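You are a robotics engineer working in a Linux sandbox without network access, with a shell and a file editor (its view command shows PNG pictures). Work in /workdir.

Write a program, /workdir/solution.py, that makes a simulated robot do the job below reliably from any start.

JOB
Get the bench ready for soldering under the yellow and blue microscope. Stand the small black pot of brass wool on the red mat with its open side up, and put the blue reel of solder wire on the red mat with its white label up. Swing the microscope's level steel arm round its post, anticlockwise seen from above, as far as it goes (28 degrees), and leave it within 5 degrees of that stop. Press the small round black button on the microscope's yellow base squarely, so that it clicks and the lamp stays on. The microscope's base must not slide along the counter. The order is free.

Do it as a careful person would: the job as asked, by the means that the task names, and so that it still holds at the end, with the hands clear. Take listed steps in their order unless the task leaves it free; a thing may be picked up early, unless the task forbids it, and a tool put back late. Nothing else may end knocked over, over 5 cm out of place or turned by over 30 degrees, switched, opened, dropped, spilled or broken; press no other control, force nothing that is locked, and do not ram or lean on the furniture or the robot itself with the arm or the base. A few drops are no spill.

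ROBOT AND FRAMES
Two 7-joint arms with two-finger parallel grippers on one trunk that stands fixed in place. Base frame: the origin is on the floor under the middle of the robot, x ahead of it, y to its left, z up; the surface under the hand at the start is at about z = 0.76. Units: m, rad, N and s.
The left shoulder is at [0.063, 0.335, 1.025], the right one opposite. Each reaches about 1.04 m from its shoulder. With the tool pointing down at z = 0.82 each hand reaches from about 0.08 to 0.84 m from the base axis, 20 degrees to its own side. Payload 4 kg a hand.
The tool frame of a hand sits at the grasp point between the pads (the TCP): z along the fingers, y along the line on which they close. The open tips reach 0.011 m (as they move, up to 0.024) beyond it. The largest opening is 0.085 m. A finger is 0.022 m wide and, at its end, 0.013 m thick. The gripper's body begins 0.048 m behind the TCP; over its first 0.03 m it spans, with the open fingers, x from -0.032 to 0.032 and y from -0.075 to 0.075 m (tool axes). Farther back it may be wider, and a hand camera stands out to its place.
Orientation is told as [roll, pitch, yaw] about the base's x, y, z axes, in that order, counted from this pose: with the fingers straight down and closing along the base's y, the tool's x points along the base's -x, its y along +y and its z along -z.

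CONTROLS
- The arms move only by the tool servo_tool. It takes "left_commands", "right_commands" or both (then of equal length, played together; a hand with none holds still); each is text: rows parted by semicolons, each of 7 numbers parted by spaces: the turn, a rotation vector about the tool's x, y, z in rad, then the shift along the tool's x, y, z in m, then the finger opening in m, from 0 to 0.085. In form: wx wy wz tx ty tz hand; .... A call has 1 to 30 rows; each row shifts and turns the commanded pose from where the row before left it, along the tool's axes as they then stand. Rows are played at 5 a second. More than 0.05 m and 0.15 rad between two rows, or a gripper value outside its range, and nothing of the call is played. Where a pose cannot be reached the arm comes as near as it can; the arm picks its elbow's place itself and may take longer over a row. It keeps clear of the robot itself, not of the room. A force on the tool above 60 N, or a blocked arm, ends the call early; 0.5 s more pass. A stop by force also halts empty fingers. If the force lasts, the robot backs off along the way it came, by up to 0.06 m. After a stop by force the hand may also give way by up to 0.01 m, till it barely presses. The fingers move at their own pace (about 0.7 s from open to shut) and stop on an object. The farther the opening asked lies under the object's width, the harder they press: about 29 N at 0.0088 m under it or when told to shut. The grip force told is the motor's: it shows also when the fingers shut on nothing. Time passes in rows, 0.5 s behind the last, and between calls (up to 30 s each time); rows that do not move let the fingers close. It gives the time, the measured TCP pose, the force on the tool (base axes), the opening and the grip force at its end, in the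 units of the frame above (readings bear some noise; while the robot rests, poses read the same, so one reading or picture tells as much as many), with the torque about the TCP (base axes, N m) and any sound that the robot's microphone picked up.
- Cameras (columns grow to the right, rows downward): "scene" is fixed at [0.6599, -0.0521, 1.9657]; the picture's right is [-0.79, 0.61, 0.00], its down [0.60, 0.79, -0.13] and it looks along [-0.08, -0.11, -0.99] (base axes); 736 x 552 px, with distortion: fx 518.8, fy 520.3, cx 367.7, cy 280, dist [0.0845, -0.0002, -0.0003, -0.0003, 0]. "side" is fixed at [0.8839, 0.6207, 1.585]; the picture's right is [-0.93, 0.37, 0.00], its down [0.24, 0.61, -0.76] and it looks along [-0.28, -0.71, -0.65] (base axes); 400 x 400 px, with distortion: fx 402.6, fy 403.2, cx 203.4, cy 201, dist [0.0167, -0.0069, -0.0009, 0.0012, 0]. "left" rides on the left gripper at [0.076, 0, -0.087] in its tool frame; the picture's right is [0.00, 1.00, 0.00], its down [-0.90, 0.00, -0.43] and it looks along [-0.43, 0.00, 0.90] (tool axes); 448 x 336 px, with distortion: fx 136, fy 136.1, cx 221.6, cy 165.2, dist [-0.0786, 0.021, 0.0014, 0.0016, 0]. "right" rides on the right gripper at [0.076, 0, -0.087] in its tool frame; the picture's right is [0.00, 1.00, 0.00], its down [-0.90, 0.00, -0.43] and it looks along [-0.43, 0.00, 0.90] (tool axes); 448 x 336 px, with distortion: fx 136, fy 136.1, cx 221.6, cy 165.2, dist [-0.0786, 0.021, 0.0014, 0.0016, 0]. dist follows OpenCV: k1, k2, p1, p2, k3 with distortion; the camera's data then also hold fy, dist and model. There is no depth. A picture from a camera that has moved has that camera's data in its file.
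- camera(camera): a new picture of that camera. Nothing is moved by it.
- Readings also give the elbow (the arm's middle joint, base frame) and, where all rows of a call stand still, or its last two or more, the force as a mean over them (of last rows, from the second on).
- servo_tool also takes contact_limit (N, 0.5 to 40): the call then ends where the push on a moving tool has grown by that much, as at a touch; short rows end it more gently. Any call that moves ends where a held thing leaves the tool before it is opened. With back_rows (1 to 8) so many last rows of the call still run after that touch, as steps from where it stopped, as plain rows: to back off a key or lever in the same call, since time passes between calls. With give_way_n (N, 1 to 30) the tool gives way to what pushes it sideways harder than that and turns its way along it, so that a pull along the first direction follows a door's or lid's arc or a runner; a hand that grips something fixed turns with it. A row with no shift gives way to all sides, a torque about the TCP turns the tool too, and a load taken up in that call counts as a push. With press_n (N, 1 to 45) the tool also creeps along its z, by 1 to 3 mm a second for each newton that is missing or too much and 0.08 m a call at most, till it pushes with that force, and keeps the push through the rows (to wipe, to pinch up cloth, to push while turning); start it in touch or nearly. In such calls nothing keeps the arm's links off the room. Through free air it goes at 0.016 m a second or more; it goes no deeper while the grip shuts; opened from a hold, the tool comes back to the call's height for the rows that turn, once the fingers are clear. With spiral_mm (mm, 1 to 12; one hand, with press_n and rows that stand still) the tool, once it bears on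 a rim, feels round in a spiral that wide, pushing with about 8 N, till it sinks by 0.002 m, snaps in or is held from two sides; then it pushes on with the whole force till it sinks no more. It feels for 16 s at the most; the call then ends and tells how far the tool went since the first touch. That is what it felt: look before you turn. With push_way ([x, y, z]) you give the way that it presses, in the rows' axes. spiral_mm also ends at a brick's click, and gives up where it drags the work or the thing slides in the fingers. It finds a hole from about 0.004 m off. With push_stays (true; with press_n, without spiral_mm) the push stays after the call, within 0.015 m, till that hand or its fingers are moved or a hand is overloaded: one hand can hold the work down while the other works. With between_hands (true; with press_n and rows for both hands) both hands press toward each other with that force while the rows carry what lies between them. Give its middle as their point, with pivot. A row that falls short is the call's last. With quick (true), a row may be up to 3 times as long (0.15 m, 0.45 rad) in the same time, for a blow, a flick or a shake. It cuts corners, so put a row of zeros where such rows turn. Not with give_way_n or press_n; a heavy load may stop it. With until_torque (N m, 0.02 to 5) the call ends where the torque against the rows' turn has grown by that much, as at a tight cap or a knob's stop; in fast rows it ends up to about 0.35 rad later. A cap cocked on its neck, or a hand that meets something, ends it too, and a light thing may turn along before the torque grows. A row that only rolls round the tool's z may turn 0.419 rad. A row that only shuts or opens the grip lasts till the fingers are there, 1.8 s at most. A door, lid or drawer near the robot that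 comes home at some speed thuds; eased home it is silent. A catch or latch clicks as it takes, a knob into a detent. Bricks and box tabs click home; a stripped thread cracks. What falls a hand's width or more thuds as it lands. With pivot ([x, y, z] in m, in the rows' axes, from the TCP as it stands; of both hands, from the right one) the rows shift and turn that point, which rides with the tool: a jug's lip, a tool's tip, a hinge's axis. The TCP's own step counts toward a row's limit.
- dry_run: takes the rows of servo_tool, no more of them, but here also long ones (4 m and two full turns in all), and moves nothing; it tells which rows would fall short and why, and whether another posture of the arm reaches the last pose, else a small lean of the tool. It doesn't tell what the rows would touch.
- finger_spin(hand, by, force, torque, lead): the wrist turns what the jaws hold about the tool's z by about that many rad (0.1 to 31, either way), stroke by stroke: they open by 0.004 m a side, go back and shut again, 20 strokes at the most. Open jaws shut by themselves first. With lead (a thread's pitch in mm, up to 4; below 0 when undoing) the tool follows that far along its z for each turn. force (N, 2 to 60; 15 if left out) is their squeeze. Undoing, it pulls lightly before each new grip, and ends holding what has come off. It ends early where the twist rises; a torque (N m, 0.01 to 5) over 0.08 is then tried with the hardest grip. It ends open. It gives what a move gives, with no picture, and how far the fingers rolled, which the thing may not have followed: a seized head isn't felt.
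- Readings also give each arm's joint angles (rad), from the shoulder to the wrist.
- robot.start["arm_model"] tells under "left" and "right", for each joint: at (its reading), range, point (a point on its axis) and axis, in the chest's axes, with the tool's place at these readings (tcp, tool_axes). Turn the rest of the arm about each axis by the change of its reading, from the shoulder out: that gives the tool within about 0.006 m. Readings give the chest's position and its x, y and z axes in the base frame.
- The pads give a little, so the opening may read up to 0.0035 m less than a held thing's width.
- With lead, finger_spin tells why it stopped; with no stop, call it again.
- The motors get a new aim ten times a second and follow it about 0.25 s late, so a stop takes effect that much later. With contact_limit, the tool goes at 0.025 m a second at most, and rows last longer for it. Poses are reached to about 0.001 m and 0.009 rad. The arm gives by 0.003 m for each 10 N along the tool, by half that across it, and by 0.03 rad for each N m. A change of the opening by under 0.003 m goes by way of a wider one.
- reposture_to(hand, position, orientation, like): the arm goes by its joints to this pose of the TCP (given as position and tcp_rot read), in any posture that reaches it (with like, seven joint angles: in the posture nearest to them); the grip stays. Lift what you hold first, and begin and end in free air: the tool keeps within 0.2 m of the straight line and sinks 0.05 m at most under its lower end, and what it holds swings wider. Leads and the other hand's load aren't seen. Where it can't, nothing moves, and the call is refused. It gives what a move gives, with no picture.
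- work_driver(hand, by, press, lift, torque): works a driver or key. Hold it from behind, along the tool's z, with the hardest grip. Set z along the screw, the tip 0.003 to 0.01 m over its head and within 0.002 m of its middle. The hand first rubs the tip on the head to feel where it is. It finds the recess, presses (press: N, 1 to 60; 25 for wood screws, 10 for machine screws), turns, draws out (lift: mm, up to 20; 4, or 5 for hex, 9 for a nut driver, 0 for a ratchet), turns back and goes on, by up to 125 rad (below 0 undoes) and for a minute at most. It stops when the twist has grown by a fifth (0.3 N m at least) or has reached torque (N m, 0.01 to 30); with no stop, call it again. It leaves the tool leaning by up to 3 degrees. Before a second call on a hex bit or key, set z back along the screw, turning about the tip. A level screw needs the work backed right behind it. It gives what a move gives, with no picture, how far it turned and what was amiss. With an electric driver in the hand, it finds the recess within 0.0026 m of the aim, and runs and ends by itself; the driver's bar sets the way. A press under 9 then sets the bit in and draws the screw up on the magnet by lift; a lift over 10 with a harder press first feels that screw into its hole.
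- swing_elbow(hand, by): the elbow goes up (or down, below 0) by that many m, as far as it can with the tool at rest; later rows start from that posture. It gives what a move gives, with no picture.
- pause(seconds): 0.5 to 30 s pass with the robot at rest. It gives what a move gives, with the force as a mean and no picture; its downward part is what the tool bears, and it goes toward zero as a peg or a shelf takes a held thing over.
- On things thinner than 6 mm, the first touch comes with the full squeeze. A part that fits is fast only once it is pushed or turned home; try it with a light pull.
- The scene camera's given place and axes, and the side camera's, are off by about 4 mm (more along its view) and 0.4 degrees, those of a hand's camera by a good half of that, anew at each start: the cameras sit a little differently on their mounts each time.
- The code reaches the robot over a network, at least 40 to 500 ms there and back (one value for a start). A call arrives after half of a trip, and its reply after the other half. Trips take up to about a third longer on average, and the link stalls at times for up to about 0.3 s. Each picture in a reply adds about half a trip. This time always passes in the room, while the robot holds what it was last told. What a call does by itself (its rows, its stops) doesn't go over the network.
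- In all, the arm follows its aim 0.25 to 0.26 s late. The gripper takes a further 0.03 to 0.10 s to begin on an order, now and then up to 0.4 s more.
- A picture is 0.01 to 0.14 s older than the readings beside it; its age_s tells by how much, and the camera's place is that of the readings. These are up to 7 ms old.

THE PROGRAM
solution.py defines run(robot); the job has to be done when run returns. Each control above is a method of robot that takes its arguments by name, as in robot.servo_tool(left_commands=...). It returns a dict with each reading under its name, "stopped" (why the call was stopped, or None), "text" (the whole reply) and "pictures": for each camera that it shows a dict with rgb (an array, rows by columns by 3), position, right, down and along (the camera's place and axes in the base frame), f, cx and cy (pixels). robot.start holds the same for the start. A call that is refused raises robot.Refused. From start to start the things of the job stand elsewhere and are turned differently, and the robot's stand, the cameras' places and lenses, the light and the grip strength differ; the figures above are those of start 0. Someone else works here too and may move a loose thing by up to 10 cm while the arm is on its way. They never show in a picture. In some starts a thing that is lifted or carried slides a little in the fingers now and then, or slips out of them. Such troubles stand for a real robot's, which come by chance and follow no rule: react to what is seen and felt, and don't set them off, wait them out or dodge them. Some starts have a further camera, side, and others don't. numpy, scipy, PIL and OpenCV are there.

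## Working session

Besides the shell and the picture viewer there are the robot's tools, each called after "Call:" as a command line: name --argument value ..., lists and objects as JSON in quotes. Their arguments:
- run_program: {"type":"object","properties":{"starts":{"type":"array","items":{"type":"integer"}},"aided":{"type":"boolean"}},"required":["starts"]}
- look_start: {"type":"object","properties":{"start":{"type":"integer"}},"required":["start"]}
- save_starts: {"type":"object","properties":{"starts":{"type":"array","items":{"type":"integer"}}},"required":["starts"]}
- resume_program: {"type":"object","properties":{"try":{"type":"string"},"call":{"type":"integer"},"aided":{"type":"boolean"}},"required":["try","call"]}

Start 0 reads:
t: 0.0
left_position: [0.4563, 0.0559, 1.1708]
left_tcp_rot: [0.0, 0.0, 0.0]
left_wrist_force: [-0.4, -0.2, 0.1]
left_ft_torque: [0.03, 0.0, -0.03]
left_gripper_width: 0.0852
left_finger_force: 0.1
left_joint angles: [0.508, 0.442, -0.187, 0.897, 0.082, 1.81, 2.484]
left_elbow: [0.2199, 0.2513, 1.4052]
right_position: [0.3746, -0.2665, 1.171]
right_tcp_rot: [0.0, 0.0, 0.0]
right_wrist_force: [1.3, -0.6, -0.2]
right_ft_torque: [0.01, -0.01, 0.02]
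right_gripper_width: 0.0853
right_finger_force: 0.0
right_joint angles: [-0.998, 0.251, -1.529, 1.412, 0.253, 1.714, 2.649]
right_elbow: [0.1049, -0.4183, 1.432]
chest position: [0.0, 0.0, 1.0249]
chest axes: [[1.0, 0.0004, 0.0], [-0.0004, 1.0, 0.0], [0.0, 0.0, 1.0]]
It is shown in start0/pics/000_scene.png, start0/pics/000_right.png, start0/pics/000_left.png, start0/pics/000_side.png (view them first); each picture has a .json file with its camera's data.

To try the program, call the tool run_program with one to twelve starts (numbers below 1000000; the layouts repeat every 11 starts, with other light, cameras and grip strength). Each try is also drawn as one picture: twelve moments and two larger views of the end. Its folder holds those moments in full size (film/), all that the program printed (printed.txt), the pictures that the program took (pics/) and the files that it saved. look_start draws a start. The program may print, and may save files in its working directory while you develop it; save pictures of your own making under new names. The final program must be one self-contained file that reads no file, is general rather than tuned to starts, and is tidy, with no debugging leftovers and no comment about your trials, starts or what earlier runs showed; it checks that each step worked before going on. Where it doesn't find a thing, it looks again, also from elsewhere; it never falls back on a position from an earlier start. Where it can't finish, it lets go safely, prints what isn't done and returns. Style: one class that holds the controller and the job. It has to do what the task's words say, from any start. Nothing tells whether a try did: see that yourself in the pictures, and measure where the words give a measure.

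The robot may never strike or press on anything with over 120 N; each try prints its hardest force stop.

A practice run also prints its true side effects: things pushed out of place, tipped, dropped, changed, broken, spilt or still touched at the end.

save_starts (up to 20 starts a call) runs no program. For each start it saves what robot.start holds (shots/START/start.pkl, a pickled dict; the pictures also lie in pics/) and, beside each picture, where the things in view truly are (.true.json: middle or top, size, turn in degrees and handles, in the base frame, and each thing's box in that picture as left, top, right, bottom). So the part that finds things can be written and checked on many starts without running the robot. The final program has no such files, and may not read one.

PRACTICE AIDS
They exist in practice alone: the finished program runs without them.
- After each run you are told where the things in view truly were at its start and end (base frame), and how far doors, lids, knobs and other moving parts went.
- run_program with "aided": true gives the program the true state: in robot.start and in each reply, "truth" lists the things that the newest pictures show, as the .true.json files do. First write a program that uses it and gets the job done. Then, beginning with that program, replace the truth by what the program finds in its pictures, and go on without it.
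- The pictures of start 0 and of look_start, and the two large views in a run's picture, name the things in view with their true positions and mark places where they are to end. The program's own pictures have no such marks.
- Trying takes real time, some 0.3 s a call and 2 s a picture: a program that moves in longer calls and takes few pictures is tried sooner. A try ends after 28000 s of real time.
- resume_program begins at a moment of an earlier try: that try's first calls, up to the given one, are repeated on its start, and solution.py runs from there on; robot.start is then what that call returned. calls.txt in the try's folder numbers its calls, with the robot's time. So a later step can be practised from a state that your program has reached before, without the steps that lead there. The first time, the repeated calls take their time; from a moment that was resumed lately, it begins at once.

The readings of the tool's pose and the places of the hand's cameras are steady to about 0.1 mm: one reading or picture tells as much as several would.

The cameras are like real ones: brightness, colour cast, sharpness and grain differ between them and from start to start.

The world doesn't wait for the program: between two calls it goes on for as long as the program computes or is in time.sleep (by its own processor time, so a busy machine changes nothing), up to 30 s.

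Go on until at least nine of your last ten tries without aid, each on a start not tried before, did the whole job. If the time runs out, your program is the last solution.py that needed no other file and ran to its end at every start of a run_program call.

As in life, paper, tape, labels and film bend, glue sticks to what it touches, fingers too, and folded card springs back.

```bash
cd /workdir; ls -laR . | head -50; cat start0/pics/*.json; nproc; free -g; python3 -V; python3 -c "import cv2, scipy, numpy; print(cv2.__version__, scipy.__version__, numpy.__version__)"; pip list 2>/dev/null
```

```text
.:
total 16
drwxr-xr-x  4 agent agent 4096 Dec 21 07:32 .
drwxr-xr-x 22 root  root  4096 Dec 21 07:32 ..
drwxr-xr-x  2 agent agent 4096 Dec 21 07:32 pics
drwxr-xr-x  3 agent agent 4096 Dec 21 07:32 start0

./pics:
total 8
drwxr-xr-x 2 agent agent 4096 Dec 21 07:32 .
drwxr-xr-x 4 agent agent 4096 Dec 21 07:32 ..

./start0:
total 12
drwxr-xr-x 3 agent agent 4096 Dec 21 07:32 .
drwxr-xr-x 4 agent agent 4096 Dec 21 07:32 ..
drwxr-xr-x 2 agent agent 4096 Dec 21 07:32 pics

./start0/pics:
total 1252
drwxr-xr-x 2 agent agent   4096 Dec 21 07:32 .
drwxr-xr-x 3 agent agent   4096 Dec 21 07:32 ..
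-rw-r--r-- 1 agent agent    274 Jan  1  1970 000_left.json
-rw-r--r-- 1 agent agent 213808 Jan  1  1970 000_left.png
-rw-r--r-- 1 agent agent    268 Jan  1  1970 000_right.json
-rw-r--r-- 1 agent agent 217796 Jan  1  1970 000_right.png
-rw-r--r-- 1 agent agent    278 Jan  1  1970 000_scene.json
-rw-r--r-- 1 agent agent 563970 Jan  1  1970 000_scene.png
-rw-r--r-- 1 agent agent    276 Jan  1  1970 000_side.json
-rw-r--r-- 1 agent agent 250422 Jan  1  1970 000_side.png
{"position": [0.3801, 0.0548, 1.2579], "right": [-0.0004, 1.0, -0.0008], "down": [0.9021, 0.0007, 0.4316], "along": [0.4316, -0.0006, -0.9021], "f": 136.0, "cx": 221.6, "cy": 165.2, "fy": 136.1, "dist": [-0.0786, 0.021, 0.0014, 0.0016, 0], "model": "radial", "age_s": 0.039}{"position": [0.299, -0.2669, 1.2585], "right": [-0.0005, 1.0, -0.0002], "down": [0.902, 0.0006, 0.4317], "along": [0.4317, 0.0, -0.902], "f": 136.0, "cx": 221.6, "cy": 165.2, "fy": 136.1, "dist": [-0.0786, 0.021, 0.0014, 0.0016, 0], "model": "radial", "age_s": 0.035}{"position": [0.6599, -0.0521, 1.9657], "right": [-0.794, 0.6079, 0.0], "down": [0.6023, 0.7868, -0.1345], "along": [-0.0817, -0.1068, -0.9909], "f": 518.8, "cx": 367.7, "cy": 280.0, "fy": 520.3, "dist": [0.0845, -0.0002, -0.0003, -0.0003, 0], "model": "radial", "age_s": 0.079}{"position": [0.8839, 0.6207, 1.585], "right": [-0.9303, 0.3669, 0.0], "down": [0.2391, 0.6062, -0.7585], "along": [-0.2783, -0.7056, -0.6517], "f": 402.6, "cx": 203.4, "cy": 201.0, "fy": 403.2, "dist": [0.0167, -0.0069, -0.0009, 0.0012, 0], "model": "radial", "age_s": 0.066}2
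               total        used        free      shared  buff/cache   available
Mem:               3           0           3           0           0           3
Swap:              0           0           0
Python 3.13.15
4.12.0 1.16.1 2.3.5
```

View /workdir/start0/pics/000_scene.png

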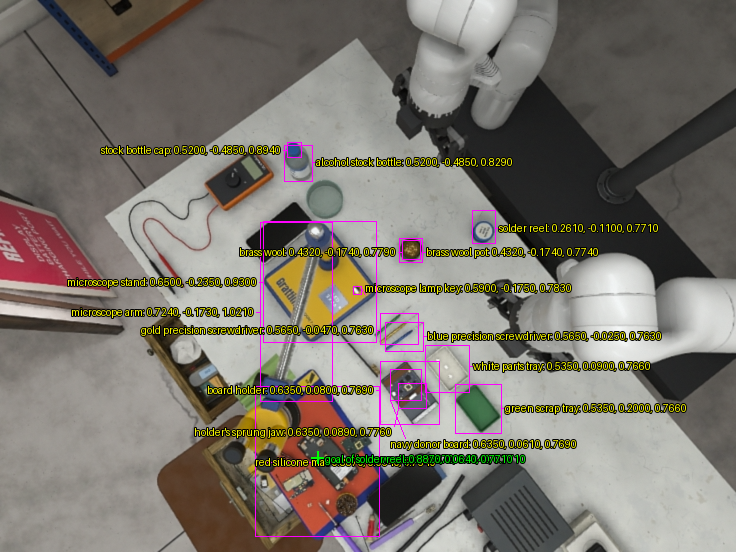

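View /workdir/start0/pics/000_side.png

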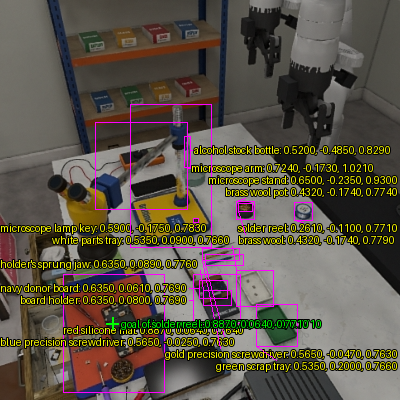

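View /workdir/start0/pics/000_left.png

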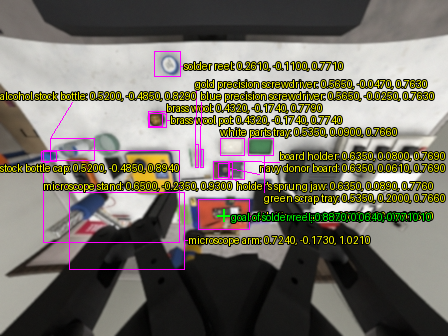

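View /workdir/start0/pics/000_right.png

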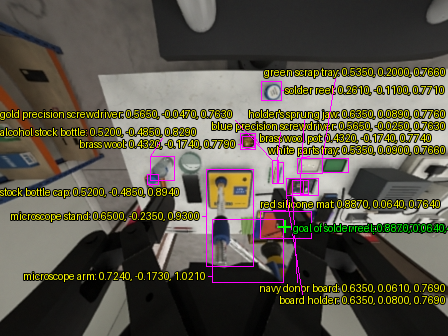

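Call:
save_starts --starts '[0,1,2,3,4,5,6,7,8,9,10,11,12,13,14,15,16,17,18,19]'

```text
shots/0: start.pkl, pics/000_scene.true.json, pics/000_right.true.json, pics/000_left.true.json, pics/000_side.true.json
shots/1: start.pkl, pics/000_scene.true.json, pics/000_right.true.json, pics/000_left.true.json, pics/000_side.true.json
shots/2: start.pkl, pics/000_scene.true.json, pics/000_right.true.json, pics/000_left.true.json, pics/000_side.true.json
shots/3: start.pkl, pics/000_scene.true.json, pics/000_right.true.json, pics/000_left.true.json, pics/000_side.true.json
shots/4: start.pkl, pics/000_scene.true.json, pics/000_right.true.json, pics/000_left.true.json, pics/000_side.true.json
shots/5: start.pkl, pics/000_scene.true.json, pics/000_right.true.json, pics/000_left.true.json, pics/000_side.true.json
shots/6: start.pkl, pics/000_scene.true.json, pics/000_right.true.json, pics/000_left.true.json, pics/000_side.true.json
shots/7: start.pkl, pics/000_scene.true.json, pics/000_right.true.json, pics/000_left.true.json, pics/000_side.true.json
shots/8: start.pkl, pics/000_scene.true.json, pics/000_right.true.json, pics/000_left.true.json, pics/000_side.true.json
shots/9: start.pkl, pics/000_scene.true.json, pics/000_right.true.json, pics/000_left.true.json, pics/000_side.true.json
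shots/10: start.pkl, pics/000_scene.true.json, pics/000_right.true.json, pics/000_left.true.json, pics/000_side.true.json
shots/11: start.pkl, pics/000_scene.true.json, pics/000_right.true.json, pics/000_left.true.json, pics/000_side.true.json
shots/12: start.pkl, pics/000_scene.true.json, pics/000_right.true.json, pics/000_left.true.json, pics/000_side.true.json
shots/13: start.pkl, pics/000_scene.true.json, pics/000_right.true.json, pics/000_left.true.json, pics/000_side.true.json
shots/14: start.pkl, pics/000_scene.true.json, pics/000_right.true.json, pics/000_left.true.json, pics/000_side.true.json
shots/15: start.pkl, pics/000_scene.true.json, pics/000_right.true.json, pics/000_left.true.json, pics/000_side.true.json
shots/16: start.pkl, pics/000_scene.true.json, pics/000_right.true.json, pics/000_left.true.json, pics/000_side.true.json
shots/17: start.pkl, pics/000_scene.true.json, pics/000_right.true.json, pics/000_left.true.json, pics/000_side.true.json
shots/18: start.pkl, pics/000_scene.true.json, pics/000_right.true.json, pics/000_left.true.json, pics/000_side.true.json
shots/19: start.pkl, pics/000_scene.true.json, pics/000_right.true.json, pics/000_left.true.json, pics/000_side.true.json
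```

```bash
cd /workdir; ls -R shots/0; cat shots/0/pics/000_scene.true.json; python3 -c "
import pickle
d=pickle.load(open('shots/0/start.pkl','rb'))
for k,v in d.items():
    if k=='pictures':
        for c,p in v.items(): print(c,{a:(b if a!='rgb' else b.shape) for a,b in p.items()})
    else: print(k,':',repr(v))
"
```

```text
shots/0:
pics
start.pkl

shots/0/pics:
000_left.json
000_left.png
000_left.true.json
000_right.json
000_right.png
000_right.true.json
000_scene.json
000_scene.png
000_scene.true.json
000_side.json
000_side.png
000_side.true.json
{"time_s": 0.0, "things": [{"name": "brass wool pot", "centre": [0.432, -0.174, 0.774], "size": [0.052, 0.052, 0.028], "yaw": 128.0, "tilt": 0, "foot_top_z": [0.76, 0.788], "box": [399, 238, 422, 262]}, {"name": "red silicone mat", "centre": [0.887, 0.064, 0.764], "size": [0.248, 0.193, 0.002], "yaw": 90.0, "tilt": 0, "foot_top_z": [0.763, 0.765], "box": [255, 386, 379, 536]}, {"name": "solder reel", "centre": [0.261, -0.11, 0.771], "size": [0.074, 0.048, 0.022], "yaw": 28.0, "tilt": 0, "foot_top_z": [0.76, 0.782], "box": [472, 210, 495, 243]}, {"name": "microscope arm", "centre": [0.724, -0.173, 1.021], "handles": [[0.737, -0.162, 1.022]], "moves": "turns", "axis": [0.0, 0.0, 1.0], "pivot": [0.6, -0.27, 0.76], "now": 0.0, "shut_open": [0.0, 28.0], "box": [260, 222, 332, 401]}, {"name": "microscope lamp key", "centre": [0.59, -0.175, 0.783], "handles": [[0.59, -0.175, 0.784]], "moves": "slides", "axis": [0.0, 0.0, -1.0], "now": -0.0, "shut_open": [0.0, 0.002], "box": [353, 286, 361, 294]}, {"name": "microscope stand", "centre": [0.65, -0.235, 0.93], "size": [0.19, 0.2, 0.34], "yaw": 90.0, "tilt": 0, "foot_top_z": [0.76, 1.1], "box": [263, 221, 376, 342]}, {"name": "stock bottle cap", "centre": [0.52, -0.485, 0.894], "size":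 [0.028, 0.028, 0.014], "yaw": 90.0, "tilt": 0, "foot_top_z": [0.887, 0.901], "box": [287, 142, 301, 157]}, {"name": "brass wool", "centre": [0.432, -0.174, 0.779], "moves": "slides", "axis": [0.0, 0.0, -1.0], "now": -0.0, "shut_open": [0.0, 0.011], "box": [402, 240, 420, 259]}, {"name": "white parts tray", "centre": [0.535, 0.09, 0.766], "size": [0.09, 0.06, 0.012], "yaw": 90.0, "tilt": 0, "foot_top_z": [0.76, 0.772], "box": [425, 345, 469, 392]}, {"name": "blue precision screwdriver", "centre": [0.565, -0.025, 0.763], "size": [0.11, 0.008, 0.007], "yaw": 178.0, "tilt": 0, "foot_top_z": [0.76, 0.767], "box": [385, 322, 423, 351]}, {"name": "holder's sprung jaw", "centre": [0.635, 0.089, 0.776], "handles": [[0.635, 0.089, 0.787]], "moves": "slides", "axis": [0.0, 1.0, 0.0], "now": 0.0027, "shut_open": [0.0, 0.036], "box": [398, 383, 426, 408]}, {"name": "gold precision screwdriver", "centre": [0.565, -0.047, 0.763], "size": [0.11, 0.008, 0.007], "yaw": -180.0, "tilt": 0, "foot_top_z": [0.76, 0.767], "box": [380, 313, 418, 344]}, {"name": "navy donor board", "centre": [0.635, 0.061, 0.769], "size": [0.042, 0.064, 0.002], "yaw": 90.0, "tilt": 0, "foot_top_z": [0.768, 0.77], "box": [390, 369, 421, 400]}, {"name": "green scrap tray", "centre": [0.535, 0.2, 0.766], "size": [0.09, 0.06, 0.012], "yaw": 90.0, "tilt": 0, "foot_top_z": [0.76, 0.772], "box": [455, 384, 501, 433]}, {"name": "alcohol stock bottle", "centre": [0.52, -0.485, 0.829], "size": [0.052, 0.052, 0.138], "yaw": 90.0, "tilt": 0, "foot_top_z": [0.76, 0.898], "box": [284, 145, 312, 181]}, {"name": "board holder", "centre": [0.635, 0.08, 0.769], "size": [0.12, 0.075, 0.018], "yaw": 90.0, "tilt": 0, "foot_top_z": [0.76, 0.778], "box": [380, 361, 439, 424]}]}stopped : None
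text : 't: 0.0\nleft_position: [0.4563, 0.0559, 1.1708]\nleft_tcp_rot: [0.0, 0.0, 0.0]\nleft_wrist_force: [-0.4, -0.2, 0.1]\nleft_ft_torque: [0.03, 0.0, -0.03]\nleft_gripper_width: 0.0852\nleft_finger_force: 0.1\nleft_joint angles: [0.508, 0.442, -0.187, 0.897, 0.082, 1.81, 2.484]\nleft_elbow: [0.2199, 0.2513, 1.4052]\nright_position: [0.3746, -0.2665, 1.171]\nright_tcp_rot: [0.0, 0.0, 0.0]\nright_wrist_force: [1.3, -0.6, -0.2]\nright_ft_torque: [0.01, -0.01, 0.02]\nright_gripper_width: 0.0853\nright_finger_force: 0.0\nright_joint angles: [-0.998, 0.251, -1.529, 1.412, 0.253, 1.714, 2.649]\nright_elbow: [0.1049, -0.4183, 1.432]\nchest position: [0.0, 0.0, 1.0249]\nchest axes: [[1.0, 0.0004, 0.0], [-0.0004, 1.0, 0.0], [0.0, 0.0, 1.0]]'
t : 0.0
left_position : [0.4563, 0.0559, 1.1708]
left_tcp_rot : [0.0, 0.0, 0.0]
left_wrist_force : [-0.4, -0.2, 0.1]
left_ft_torque : [0.03, 0.0, -0.03]
left_gripper_width : 0.0852
left_finger_force : 0.1
left_joint angles : [0.508, 0.442, -0.187, 0.897, 0.082, 1.81, 2.484]
left_elbow : [0.2199, 0.2513, 1.4052]
right_position : [0.3746, -0.2665, 1.171]
right_tcp_rot : [0.0, 0.0, 0.0]
right_wrist_force : [1.3, -0.6, -0.2]
right_ft_torque : [0.01, -0.01, 0.02]
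right_gripper_width : 0.0853
right_finger_force : 0.0
right_joint angles : [-0.998, 0.251, -1.529, 1.412, 0.253, 1.714, 2.649]
right_elbow : [0.1049, -0.4183, 1.432]
chest position : [0.0, 0.0, 1.0249]
chest axes : [[1.0, 0.0004, 0.0], [-0.0004, 1.0, 0.0], [0.0, 0.0, 1.0]]
scene {'position': array([ 0.6599, -0.0521,  1.9657]), 'right': array([-0.794 ,  0.6079,  0.    ]), 'down': array([ 0.6023,  0.7868, -0.1345]), 'along': array([-0.0817, -0.1068, -0.9909]), 'f': 518.8, 'cx': 367.7, 'cy': 280.0, 'fy': 520.3, 'dist': array([ 0.0845, -0.0002, -0.0003, -0.0003,  0.    ]), 'model': 'radial', 'age_s': 0.079, 'rgb': (552, 736, 3)}
right {'position': array([ 0.299 , -0.2669,  1.2585]), 'right': array([-5.e-04,  1.e+00, -2.e-04]), 'down': array([9.020e-01, 6.000e-04, 4.317e-01]), 'along': array([ 0.4317,  0.    , -0.902 ]), 'f': 136.0, 'cx': 221.6, 'cy': 165.2, 'fy': 136.1, 'dist': array([-0.0786,  0.021 ,  0.0014,  0.0016,  0.    ]), 'model': 'radial', 'age_s': 0.035, 'rgb': (336, 448, 3)}
left {'position': array([0.3801, 0.0548, 1.2579]), 'right': array([-4.e-04,  1.e+00, -8.e-04]), 'down': array([9.021e-01, 7.000e-04, 4.316e-01]), 'along': array([ 4.316e-01, -6.000e-04, -9.021e-01]), 'f': 136.0, 'cx': 221.6, 'cy': 165.2, 'fy': 136.1, 'dist': array([-0.0786,  0.021 ,  0.0014,  0.0016,  0.    ]), 'model': 'radial', 'age_s': 0.039, 'rgb': (336, 448, 3)}
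side {'position': array([0.8839, 0.6207, 1.585 ]), 'right': array([-0.9303,  0.3669,  0.    ]), 'down': array([ 0.2391,  0.6062, -0.7585]), 'along': array([-0.2783, -0.7056, -0.6517]), 'f': 402.6, 'cx': 203.4, 'cy': 201.0, 'fy': 403.2, 'dist': array([ 0.0167, -0.0069, -0.0009,  0.0012,  0.    ]), 'model': 'radial', 'age_s': 0.066, 'rgb': (400, 400, 3)}
arm_model : {'left': {'at': [0.50807, 0.44174, -0.18692, 0.89675, 0.08186, 1.80903, 2.48325], 'range': [[-3.05433, 3.05433], [-2.19911, 2.19911], [-3.05433, 3.05433], [0.03491, 2.53073], [-3.05433, 3.05433], [-2.04204, 2.04204], [-3.05433, 3.05433]], 'point': [[0.06, 0.33, -0.1284], [0.0626, 0.3347, 0.0], [0.1443, 0.2965, 0.1902], [0.2189, 0.2478, 0.3809], [0.3752, 0.119, 0.4306], [0.4565, 0.0559, 0.4555], [0.4564, 0.0558, 0.2881]], 'axis': [[0.0, 0.0, -1.0], [0.4865, 0.8737, 0.0], [0.3735, -0.208, 0.904], [0.6248, 0.7768, -0.0794], [0.7689, -0.5943, 0.2359], [0.6115, 0.7912, 0.0001], [0.0, 0.0001, -1.0]], 'slides': [False, False, False, False, False, False, False], 'tcp': [0.4564, 0.0558, 0.146], 'tool_axes': [[-1.0, -0.0004, 0.0], [-0.0004, 1.0, 0.0001], [0.0, 0.0001, -1.0]]}, 'right': {'at': [-0.99868, 0.2515, -1.52891, 1.4118, 0.2536, 1.71391, 2.65028], 'range': [[-3.05433, 3.05433], [-2.19911, 2.19911], [-3.05433, 3.05433], [0.03491, 2.53073], [-3.05433, 3.05433], [-2.04204, 2.04204], [-3.05433, 3.05433]], 'point': [[0.06, -0.33, -0.1284], [0.0555, -0.3329, 0.0], [0.0785, -0.3804, 0.2038], [0.1037, -0.4191, 0.4091], [0.2824, -0.3163, 0.4405], [0.3747, -0.2667, 0.4557], [0.3747, -0.2665, 0.2882]], 'axis': [[0.0, 0.0, 1.0], [0.8408, 0.5413, 0.0], [-0.1347, 0.2092, -0.9686], [-0.4887, 0.8363, 0.2486], [-0.8725, -0.4673, -0.143], [-0.4722, 0.8815, 0.0002], [-0.0002, -0.0004, 1.0]], 'slides': [False, False, False, False, False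, False, False], 'tcp': [0.3747, -0.2664, 0.1462], 'tool_axes': [[-1.0, -0.0004, -0.0002], [-0.0004, 1.0, 0.0004], [0.0002, 0.0004, -1.0]]}}
```

```bash
cd /workdir; mkdir -p dev view; cat > dev/summ.py <<'E'
import pickle, json, glob, numpy as np
for s in range(20):
    d=pickle.load(open(f'shots/{s}/start.pkl','rb'))
    T={}
    for f in glob.glob(f'shots/{s}/pics/*.true.json'):
        for t in json.load(open(f))['things']: T[t['name']]=t
    print(s, list(d['pictures']), 'L',d['left_position'],d['left_tcp_rot'],'R',d['right_position'],d['right_tcp_rot'],'chest',d['chest position'], 'scene',d['pictures']['scene']['position'], d['pictures']['scene']['along'])
    for n in ['brass wool pot','solder reel','red silicone mat','microscope stand','microscope arm','microscope lamp key']:
        t=T.get(n)
        if t: print('    ',n,t['centre'],t.get('yaw'),t.get('tilt'),t.get('pivot',''),t.get('now',''),t.get('size',''))
        else: print('    ',n,'NONE')
E
python3 dev/summ.py
```

```text
0 ['scene', 'right', 'left', 'side'] L [0.4563, 0.0559, 1.1708] [0.0, 0.0, 0.0] R [0.3746, -0.2665, 1.171] [0.0, 0.0, 0.0] chest [0.0, 0.0, 1.0249] scene [ 0.6599 -0.0521  1.9657] [-0.0817 -0.1068 -0.9909]
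     brass wool pot [0.432, -0.174, 0.774] 128.0 0   [0.052, 0.052, 0.028]
     solder reel [0.261, -0.11, 0.771] 28.0 0   [0.074, 0.048, 0.022]
     red silicone mat [0.887, 0.064, 0.764] 90.0 0   [0.248, 0.193, 0.002]
     microscope stand [0.65, -0.235, 0.93] 90.0 0   [0.19, 0.2, 0.34]
     microscope arm [0.724, -0.173, 1.021] None None [0.6, -0.27, 0.76] 0.0 
     microscope lamp key [0.59, -0.175, 0.783] None None  -0.0 
1 ['scene', 'right', 'left', 'side'] L [0.4596, -0.0126, 1.1708] [0.0, 0.0, 0.0] R [0.3368, -0.3132, 1.2218] [0.0, 0.0, 0.0] chest [0.0, 0.0001, 1.0249] scene [ 0.8724 -0.1743  1.9375] [-0.264   0.0288 -0.9641]
     brass wool pot [0.473, -0.351, 0.774] -78.0 0   [0.052, 0.052, 0.028]
     solder reel [0.319, -0.378, 0.771] -39.0 0   [0.074, 0.048, 0.022]
     red silicone mat [0.887, 0.014, 0.764] 90.0 0   [0.248, 0.193, 0.002]
     microscope stand [0.65, -0.285, 0.93] 90.0 0   [0.19, 0.2, 0.34]
     microscope arm [0.724, -0.223, 1.021] None None [0.6, -0.32, 0.76] 0.0 
     microscope lamp key [0.59, -0.225, 0.783] None None  -0.0 
2 ['scene', 'right', 'left', 'side'] L [0.3612, 0.1048, 1.1707] [0.0, 0.0, 0.0] R [0.3744, -0.2665, 1.1708] [-0.002, 0.0, 0.002] chest [0.0001, -0.0, 1.025] scene [ 0.6267 -0.2134  1.9703] [-0.0082  0.1237 -0.9923]
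     brass wool pot [0.408, -0.343, 0.774] -179.0 0   [0.052, 0.052, 0.028]
     solder reel [0.383, 0.091, 0.771] -172.0 0   [0.074, 0.048, 0.022]
     red silicone mat [0.887, 0.064, 0.764] 90.0 0   [0.248, 0.193, 0.002]
     microscope stand [0.65, -0.235, 0.93] 90.0 0   [0.19, 0.2, 0.34]
     microscope arm [0.724, -0.173, 1.021] None None [0.6, -0.27, 0.76] 0.0 
     microscope lamp key [0.59, -0.175, 0.783] None None  -0.0 
3 ['scene', 'right', 'left', 'side'] L [0.3535, 0.1287, 1.1706] [0.0, 0.0, 0.0] R [0.3885, -0.246, 1.1711] [0.0, 0.0, 0.0] chest [-0.0001, 0.0002, 1.0248] scene [ 0.9094 -0.0654  1.9635] [-0.3007  0.0197 -0.9535]
     brass wool pot [0.351, -0.118, 0.774] -11.0 0   [0.052, 0.052, 0.028]
     solder reel [0.468, -0.192, 0.771] 98.0 0   [0.074, 0.048, 0.022]
     red silicone mat [0.937, 0.114, 0.764] 90.0 0   [0.248, 0.193, 0.002]
     microscope stand [0.7, -0.185, 0.93] 90.0 0   [0.19, 0.2, 0.34]
     microscope arm [0.774, -0.123, 1.021] None None [0.65, -0.22, 0.76] 0.0 
     microscope lamp key [0.64, -0.125, 0.783] None None  -0.0 
4 ['scene', 'right', 'left', 'side'] L [0.3438, 0.1525, 1.1708] [0.0, 0.0, 0.0] R [0.3402, -0.1605, 1.1916] [0.0, 0.0, 0.0] chest [0.0, 0.0001, 1.0248] scene [0.6491 0.0832 1.9713] [-0.0435 -0.1767 -0.9833]
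     brass wool pot [0.419, -0.213, 0.774] 132.0 0   [0.052, 0.052, 0.028]
     solder reel [0.425, 0.029, 0.771] 30.0 0   [0.074, 0.048, 0.022]
     red silicone mat [0.887, 0.164, 0.764] 90.0 0   [0.248, 0.193, 0.002]
     microscope stand [0.65, -0.135, 0.93] 90.0 0   [0.19, 0.2, 0.34]
     microscope arm [0.723, -0.073, 1.021] None None [0.6, -0.17, 0.76] 0.0 
     microscope lamp key [0.59, -0.075, 0.783] None None  -0.0 
5 ['scene', 'right', 'left', 'side'] L [0.3725, 0.0533, 1.1709] [0.0, 0.0, 0.0] R [0.364, -0.2812, 1.1708] [0.0, 0.0, 0.0] chest [-0.0001, 0.0, 1.0248] scene [ 0.6316 -0.4525  2.3336] [-0.0295  0.1904 -0.9813]
     brass wool pot [0.323, -0.471, 0.774] -2.0 0   [0.052, 0.052, 0.028]
     solder reel [0.405, -0.145, 0.771] -167.0 0   [0.074, 0.048, 0.022]
     red silicone mat [0.887, 0.014, 0.764] 90.0 0   [0.248, 0.193, 0.002]
     microscope stand [0.65, -0.285, 0.93] 90.0 0   [0.19, 0.2, 0.34]
     microscope arm [0.724, -0.223, 1.021] None None [0.6, -0.32, 0.76] 0.0 
     microscope lamp key [0.59, -0.225, 0.783] None None  -0.0 
6 ['scene', 'right', 'left', 'side'] L [0.4555, 0.0609, 1.1708] [0.0, 0.0, 0.001] R [0.2985, -0.229, 1.2282] [0.0, 0.0, 0.0] chest [-0.0002, 0.0001, 1.0249] scene [0.5085 0.1032 2.0054] [-0.0356 -0.1839 -0.9823]
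     brass wool pot [0.278, -0.168, 0.774] 124.0 0   [0.052, 0.052, 0.028]
     solder reel [0.337, -0.33, 0.771] -49.0 0   [0.074, 0.048, 0.022]
     red silicone mat [0.887, 0.014, 0.764] 90.0 0   [0.248, 0.193, 0.002]
     microscope stand [0.65, -0.285, 0.93] 90.0 0   [0.19, 0.2, 0.34]
     microscope arm [0.724, -0.223, 1.021] None None [0.6, -0.32, 0.76] 0.0 
     microscope lamp key [0.59, -0.225, 0.783] None None  -0.0 
7 ['scene', 'right', 'left', 'side'] L [0.3588, 0.1135, 1.1709] [0.0, 0.0, 0.0] R [0.3397, -0.1615, 1.192] [0.0, 0.0, 0.0] chest [0.0001, 0.0, 1.0247] scene [0.3642 0.0771 2.0346] [ 0.132  -0.1227 -0.9836]
     brass wool pot [0.258, -0.169, 0.774] 109.0 0   [0.052, 0.052, 0.028]
     solder reel [0.365, -0.144, 0.771] -60.0 0   [0.074, 0.048, 0.022]
     red silicone mat [0.887, 0.164, 0.764] 90.0 0   [0.248, 0.193, 0.002]
     microscope stand [0.65, -0.135, 0.93] 90.0 0   [0.19, 0.2, 0.34]
     microscope arm [0.723, -0.073, 1.021] None None [0.6, -0.17, 0.76] 0.0 
     microscope lamp key [0.59, -0.075, 0.783] None None  -0.0 
8 ['scene', 'right', 'left', 'side'] L [0.337, 0.167, 1.1709] [0.002, 0.0, 0.0] R [0.3438, -0.1525, 1.1708] [0.0, 0.0, 0.0] chest [0.0, 0.0001, 1.0247] scene [ 0.6894 -0.0131  2.0129] [-0.1092  0.0201 -0.9938]
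     brass wool pot [0.378, -0.281, 0.774] -48.0 0   [0.052, 0.052, 0.028]
     solder reel [0.323, 0.04, 0.771] -158.0 0   [0.074, 0.048, 0.022]
     red silicone mat [0.887, 0.264, 0.764] 90.0 0   [0.248, 0.193, 0.002]
     microscope stand [0.65, -0.035, 0.93] 90.0 0   [0.19, 0.2, 0.34]
     microscope arm [0.723, 0.027, 1.021] None None [0.6, -0.07, 0.76] 0.0 
     microscope lamp key [0.59, 0.025, 0.783] None None  -0.0 
9 ['scene', 'right', 'left', 'side'] L [0.3486, 0.141, 1.1709] [0.0, 0.0, 0.0] R [0.35, -0.1378, 1.1708] [0.0, 0.0, 0.0] chest [-0.0001, -0.0001, 1.0249] scene [ 0.6783 -0.1294  1.9709] [-0.1483  0.0891 -0.9849]
     brass wool pot [0.413, -0.3, 0.774] -43.0 0   [0.052, 0.052, 0.028]
     solder reel [0.363, 0.076, 0.771] 75.0 0   [0.074, 0.048, 0.022]
     red silicone mat [0.887, 0.164, 0.764] 90.0 0   [0.248, 0.193, 0.002]
     microscope stand [0.65, -0.135, 0.93] 90.0 0   [0.19, 0.2, 0.34]
     microscope arm [0.723, -0.073, 1.021] None None [0.6, -0.17, 0.76] 0.0 
     microscope lamp key [0.59, -0.075, 0.783] None None  -0.0 
10 ['scene', 'right', 'left', 'side'] L [0.3651, 0.0907, 1.2146] [0.0, 0.0, 0.0] R [0.3153, -0.2052, 1.2047] [0.0, 0.0, 0.0] chest [0.0001, -0.0, 1.0246] scene [ 0.7169 -0.2216  1.9981] [-0.1651  0.1047 -0.9807]
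     brass wool pot [0.385, -0.386, 0.774] 35.0 0   [0.052, 0.052, 0.028]
     solder reel [0.294, 0.061, 0.771] -102.0 0   [0.074, 0.048, 0.022]
     red silicone mat [0.937, 0.064, 0.764] 90.0 0   [0.248, 0.193, 0.002]
     microscope stand [0.7, -0.235, 0.93] 90.0 0   [0.19, 0.2, 0.34]
     microscope arm [0.774, -0.173, 1.021] None None [0.65, -0.27, 0.76] 0.0 
     microscope lamp key [0.64, -0.175, 0.783] None None  -0.0 
11 ['scene', 'right', 'left', 'side'] L [0.3685, 0.0752, 1.1708] [0.0, 0.0, 0.0] R [0.4022, -0.223, 1.171] [0.0, -0.002, 0.0] chest [-0.0, 0.0, 1.0248] scene [ 0.74   -0.2586  1.9365] [-0.1521  0.1938 -0.9692]
     brass wool pot [0.432, -0.174, 0.774] 128.0 0   [0.052, 0.052, 0.028]
     solder reel [0.261, -0.11, 0.771] 28.0 0   [0.074, 0.048, 0.022]
     red silicone mat [0.887, 0.064, 0.764] 90.0 0   [0.248, 0.193, 0.002]
     microscope stand [0.65, -0.235, 0.93] 90.0 0   [0.19, 0.2, 0.34]
     microscope arm [0.724, -0.173, 1.021] None None [0.6, -0.27, 0.76] 0.0 
     microscope lamp key [0.59, -0.175, 0.783] None None  -0.0 
12 ['scene', 'right', 'left', 'side'] L [0.4597, -0.0076, 1.1709] [0.0, 0.0, 0.0] R [0.3488, -0.2997, 1.2205] [0.0, 0.0, 0.0] chest [0.0, -0.0001, 1.0246] scene [ 0.8643 -0.222   1.9368] [-0.2424  0.0731 -0.9674]
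     brass wool pot [0.473, -0.351, 0.774] -78.0 0   [0.052, 0.052, 0.028]
     solder reel [0.319, -0.378, 0.771] -39.0 0   [0.074, 0.048, 0.022]
     red silicone mat [0.887, 0.014, 0.764] 90.0 0   [0.248, 0.193, 0.002]
     microscope stand [0.65, -0.285, 0.93] 90.0 0   [0.19, 0.2, 0.34]
     microscope arm [0.724, -0.223, 1.021] None None [0.6, -0.32, 0.76] 0.0 
     microscope lamp key [0.59, -0.225, 0.783] None None  -0.0 
13 ['scene', 'right', 'left', 'side'] L [0.3588, 0.1132, 1.171] [0.0, 0.0, 0.0] R [0.3714, -0.2713, 1.2062] [0.0, -0.002, 0.0] chest [0.0, 0.0, 1.0248] scene [ 0.5646 -0.2036  1.973 ] [ 0.0344  0.0801 -0.9962]
     brass wool pot [0.408, -0.343, 0.774] -179.0 0   [0.052, 0.052, 0.028]
     solder reel [0.383, 0.091, 0.771] -172.0 0   [0.074, 0.048, 0.022]
     red silicone mat [0.887, 0.064, 0.764] 90.0 0   [0.248, 0.193, 0.002]
     microscope stand [0.65, -0.235, 0.93] 90.0 0   [0.19, 0.2, 0.34]
     microscope arm [0.724, -0.173, 1.021] None None [0.6, -0.27, 0.76] 0.0 
     microscope lamp key [0.59, -0.175, 0.783] None None  -0.0 
14 ['scene', 'right', 'left', 'side'] L [0.3674, 0.0808, 1.171] [0.0, 0.0, 0.0] R [0.3866, -0.2489, 1.1711] [0.0, 0.0, 0.0] chest [-0.0, 0.0, 1.0248] scene [0.7064 0.336  1.9482] [-0.0699 -0.3136 -0.947 ]
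     brass wool pot [0.351, -0.118, 0.774] -11.0 0   [0.052, 0.052, 0.028]
     solder reel [0.468, -0.192, 0.771] 98.0 0   [0.074, 0.048, 0.022]
     red silicone mat [0.937, 0.114, 0.764] 90.0 0   [0.248, 0.193, 0.002]
     microscope stand [0.7, -0.185, 0.93] 90.0 0   [0.19, 0.2, 0.34]
     microscope arm [0.774, -0.123, 1.021] None None [0.65, -0.22, 0.76] 0.0 
     microscope lamp key [0.64, -0.125, 0.783] None None  -0.0 
15 ['scene', 'right', 'left', 'side'] L [0.3576, 0.1169, 1.1707] [0.0, 0.0, 0.0] R [0.3508, -0.1363, 1.171] [0.0, 0.0, 0.0] chest [0.0001, -0.0, 1.0248] scene [ 0.6311 -0.2416  1.9378] [-0.0962  0.2155 -0.9718]
     brass wool pot [0.419, -0.213, 0.774] 132.0 0   [0.052, 0.052, 0.028]
     solder reel [0.425, 0.029, 0.771] 30.0 0   [0.074, 0.048, 0.022]
     red silicone mat [0.887, 0.164, 0.764] 90.0 0   [0.248, 0.193, 0.002]
     microscope stand [0.65, -0.135, 0.93] 90.0 0   [0.19, 0.2, 0.34]
     microscope arm [0.724, -0.073, 1.021] None None [0.6, -0.17, 0.76] 0.0 
     microscope lamp key [0.59, -0.075, 0.783] None None  -0.0 
16 ['scene', 'right', 'left', 'side'] L [0.376, 0.0101, 1.2284] [0.0, 0.0, 0.0] R [0.3041, -0.2215, 1.2432] [0.0, 0.0, 0.0] chest [0.0001, 0.0001, 1.0247] scene [0.746  0.0435 1.966 ] [-0.1502 -0.2343 -0.9605]
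     brass wool pot [0.323, -0.471, 0.774] -2.0 0   [0.052, 0.052, 0.028]
     solder reel [0.405, -0.145, 0.771] -167.0 0   [0.074, 0.048, 0.022]
     red silicone mat [0.887, 0.014, 0.764] 90.0 0   [0.248, 0.193, 0.002]
     microscope stand [0.65, -0.285, 0.93] 90.0 0   [0.19, 0.2, 0.34]
     microscope arm [0.723, -0.223, 1.021] None None [0.6, -0.32, 0.76] 0.0 
     microscope lamp key [0.59, -0.225, 0.783] None None  -0.0 
17 ['scene', 'right', 'left', 'side'] L [0.4599, 0.0031, 1.1709] [0.0, 0.0, 0.0] R [0.359, -0.2874, 1.171] [0.0, -0.002, 0.0] chest [-0.0001, 0.0002, 1.0247] scene [ 0.8486 -0.0205  1.9668] [-0.2121 -0.1665 -0.9629]
     brass wool pot [0.278, -0.168, 0.774] 124.0 0   [0.052, 0.052, 0.028]
     solder reel [0.337, -0.33, 0.771] -49.0 0   [0.074, 0.048, 0.022]
     red silicone mat [0.887, 0.014, 0.764] 90.0 0   [0.248, 0.193, 0.002]
     microscope stand [0.65, -0.285, 0.93] 90.0 0   [0.19, 0.2, 0.34]
     microscope arm [0.723, -0.223, 1.021] None None [0.6, -0.32, 0.76] 0.0 
     microscope lamp key [0.59, -0.225, 0.783] None None  -0.0 
18 ['scene', 'right', 'left', 'side'] L [0.3572, 0.1178, 1.1707] [0.0, 0.0, 0.0] R [0.4036, -0.2205, 1.1711] [0.002, -0.002, 0.0] chest [-0.0001, 0.0, 1.0249] scene [0.6479 0.3087 1.9929] [-0.0395 -0.2602 -0.9647]
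     brass wool pot [0.258, -0.169, 0.774] 109.0 0   [0.052, 0.052, 0.028]
     solder reel [0.365, -0.144, 0.771] -60.0 0   [0.074, 0.048, 0.022]
     red silicone mat [0.887, 0.164, 0.764] 90.0 0   [0.248, 0.193, 0.002]
     microscope stand [0.65, -0.135, 0.93] 90.0 0   [0.19, 0.2, 0.34]
     microscope arm [0.724, -0.073, 1.021] None None [0.6, -0.17, 0.76] 0.0 
     microscope lamp key [0.59, -0.075, 0.783] None None  -0.0 
19 ['scene', 'right', 'left', 'side'] L [0.345, 0.15, 1.1708] [0.0, 0.0, 0.0] R [0.3532, -0.1296, 1.1708] [0.0, 0.0, 0.0] chest [0.0, -0.0001, 1.0247] scene [ 0.7372 -0.0486  2.0027] [-0.1651  0.0423 -0.9854]
     brass wool pot [0.378, -0.281, 0.774] -48.0 0   [0.052, 0.052, 0.028]
     solder reel [0.323, 0.04, 0.771] -158.0 0   [0.074, 0.048, 0.022]
     red silicone mat [0.887, 0.264, 0.764] 90.0 0   [0.248, 0.193, 0.002]
     microscope stand [0.65, -0.035, 0.93] 90.0 0   [0.19, 0.2, 0.34]
     microscope arm [0.723, 0.027, 1.021] None None [0.6, -0.07, 0.76] 0.0 
     microscope lamp key [0.59, 0.025, 0.783] None None  -0.0 
```

```bash
cd /workdir; cat > dev/mosaic.py <<'E'
import cv2, numpy as np, sys
def mosaic(ims, cols):
    h=max(i.shape[0] for i in ims); w=max(i.shape[1] for i in ims)
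    rows=(len(ims)+cols-1)//cols
    M=np.zeros((rows*h,cols*w,3),np.uint8)
    for k,i in enumerate(ims):
        M[(k//cols)*h:(k//cols)*h+i.shape[0],(k%cols)*w:(k%cols)*w+i.shape[1]]=i
    return M
E
python3 -c "
import sys; sys.path.insert(0,'dev')
from mosaic import *
im=cv2.imread('shots/0/pics/000_scene.png')
cv2.imwrite('view/a.png',cv2.resize(im[130:552,180:560],None,fx=3,fy=3,interpolation=cv2.INTER_CUBIC))
im=cv2.imread('shots/0/pics/000_side.png')
cv2.imwrite('view/b.png',cv2.resize(im,None,fx=3,fy=3,interpolation=cv2.INTER_CUBIC))
cv2.imwrite('view/c.png',mosaic([cv2.imread(f'shots/{s}/pics/000_scene.png') for s in range(1,7)],2))
"
```

```text
(no output)
```

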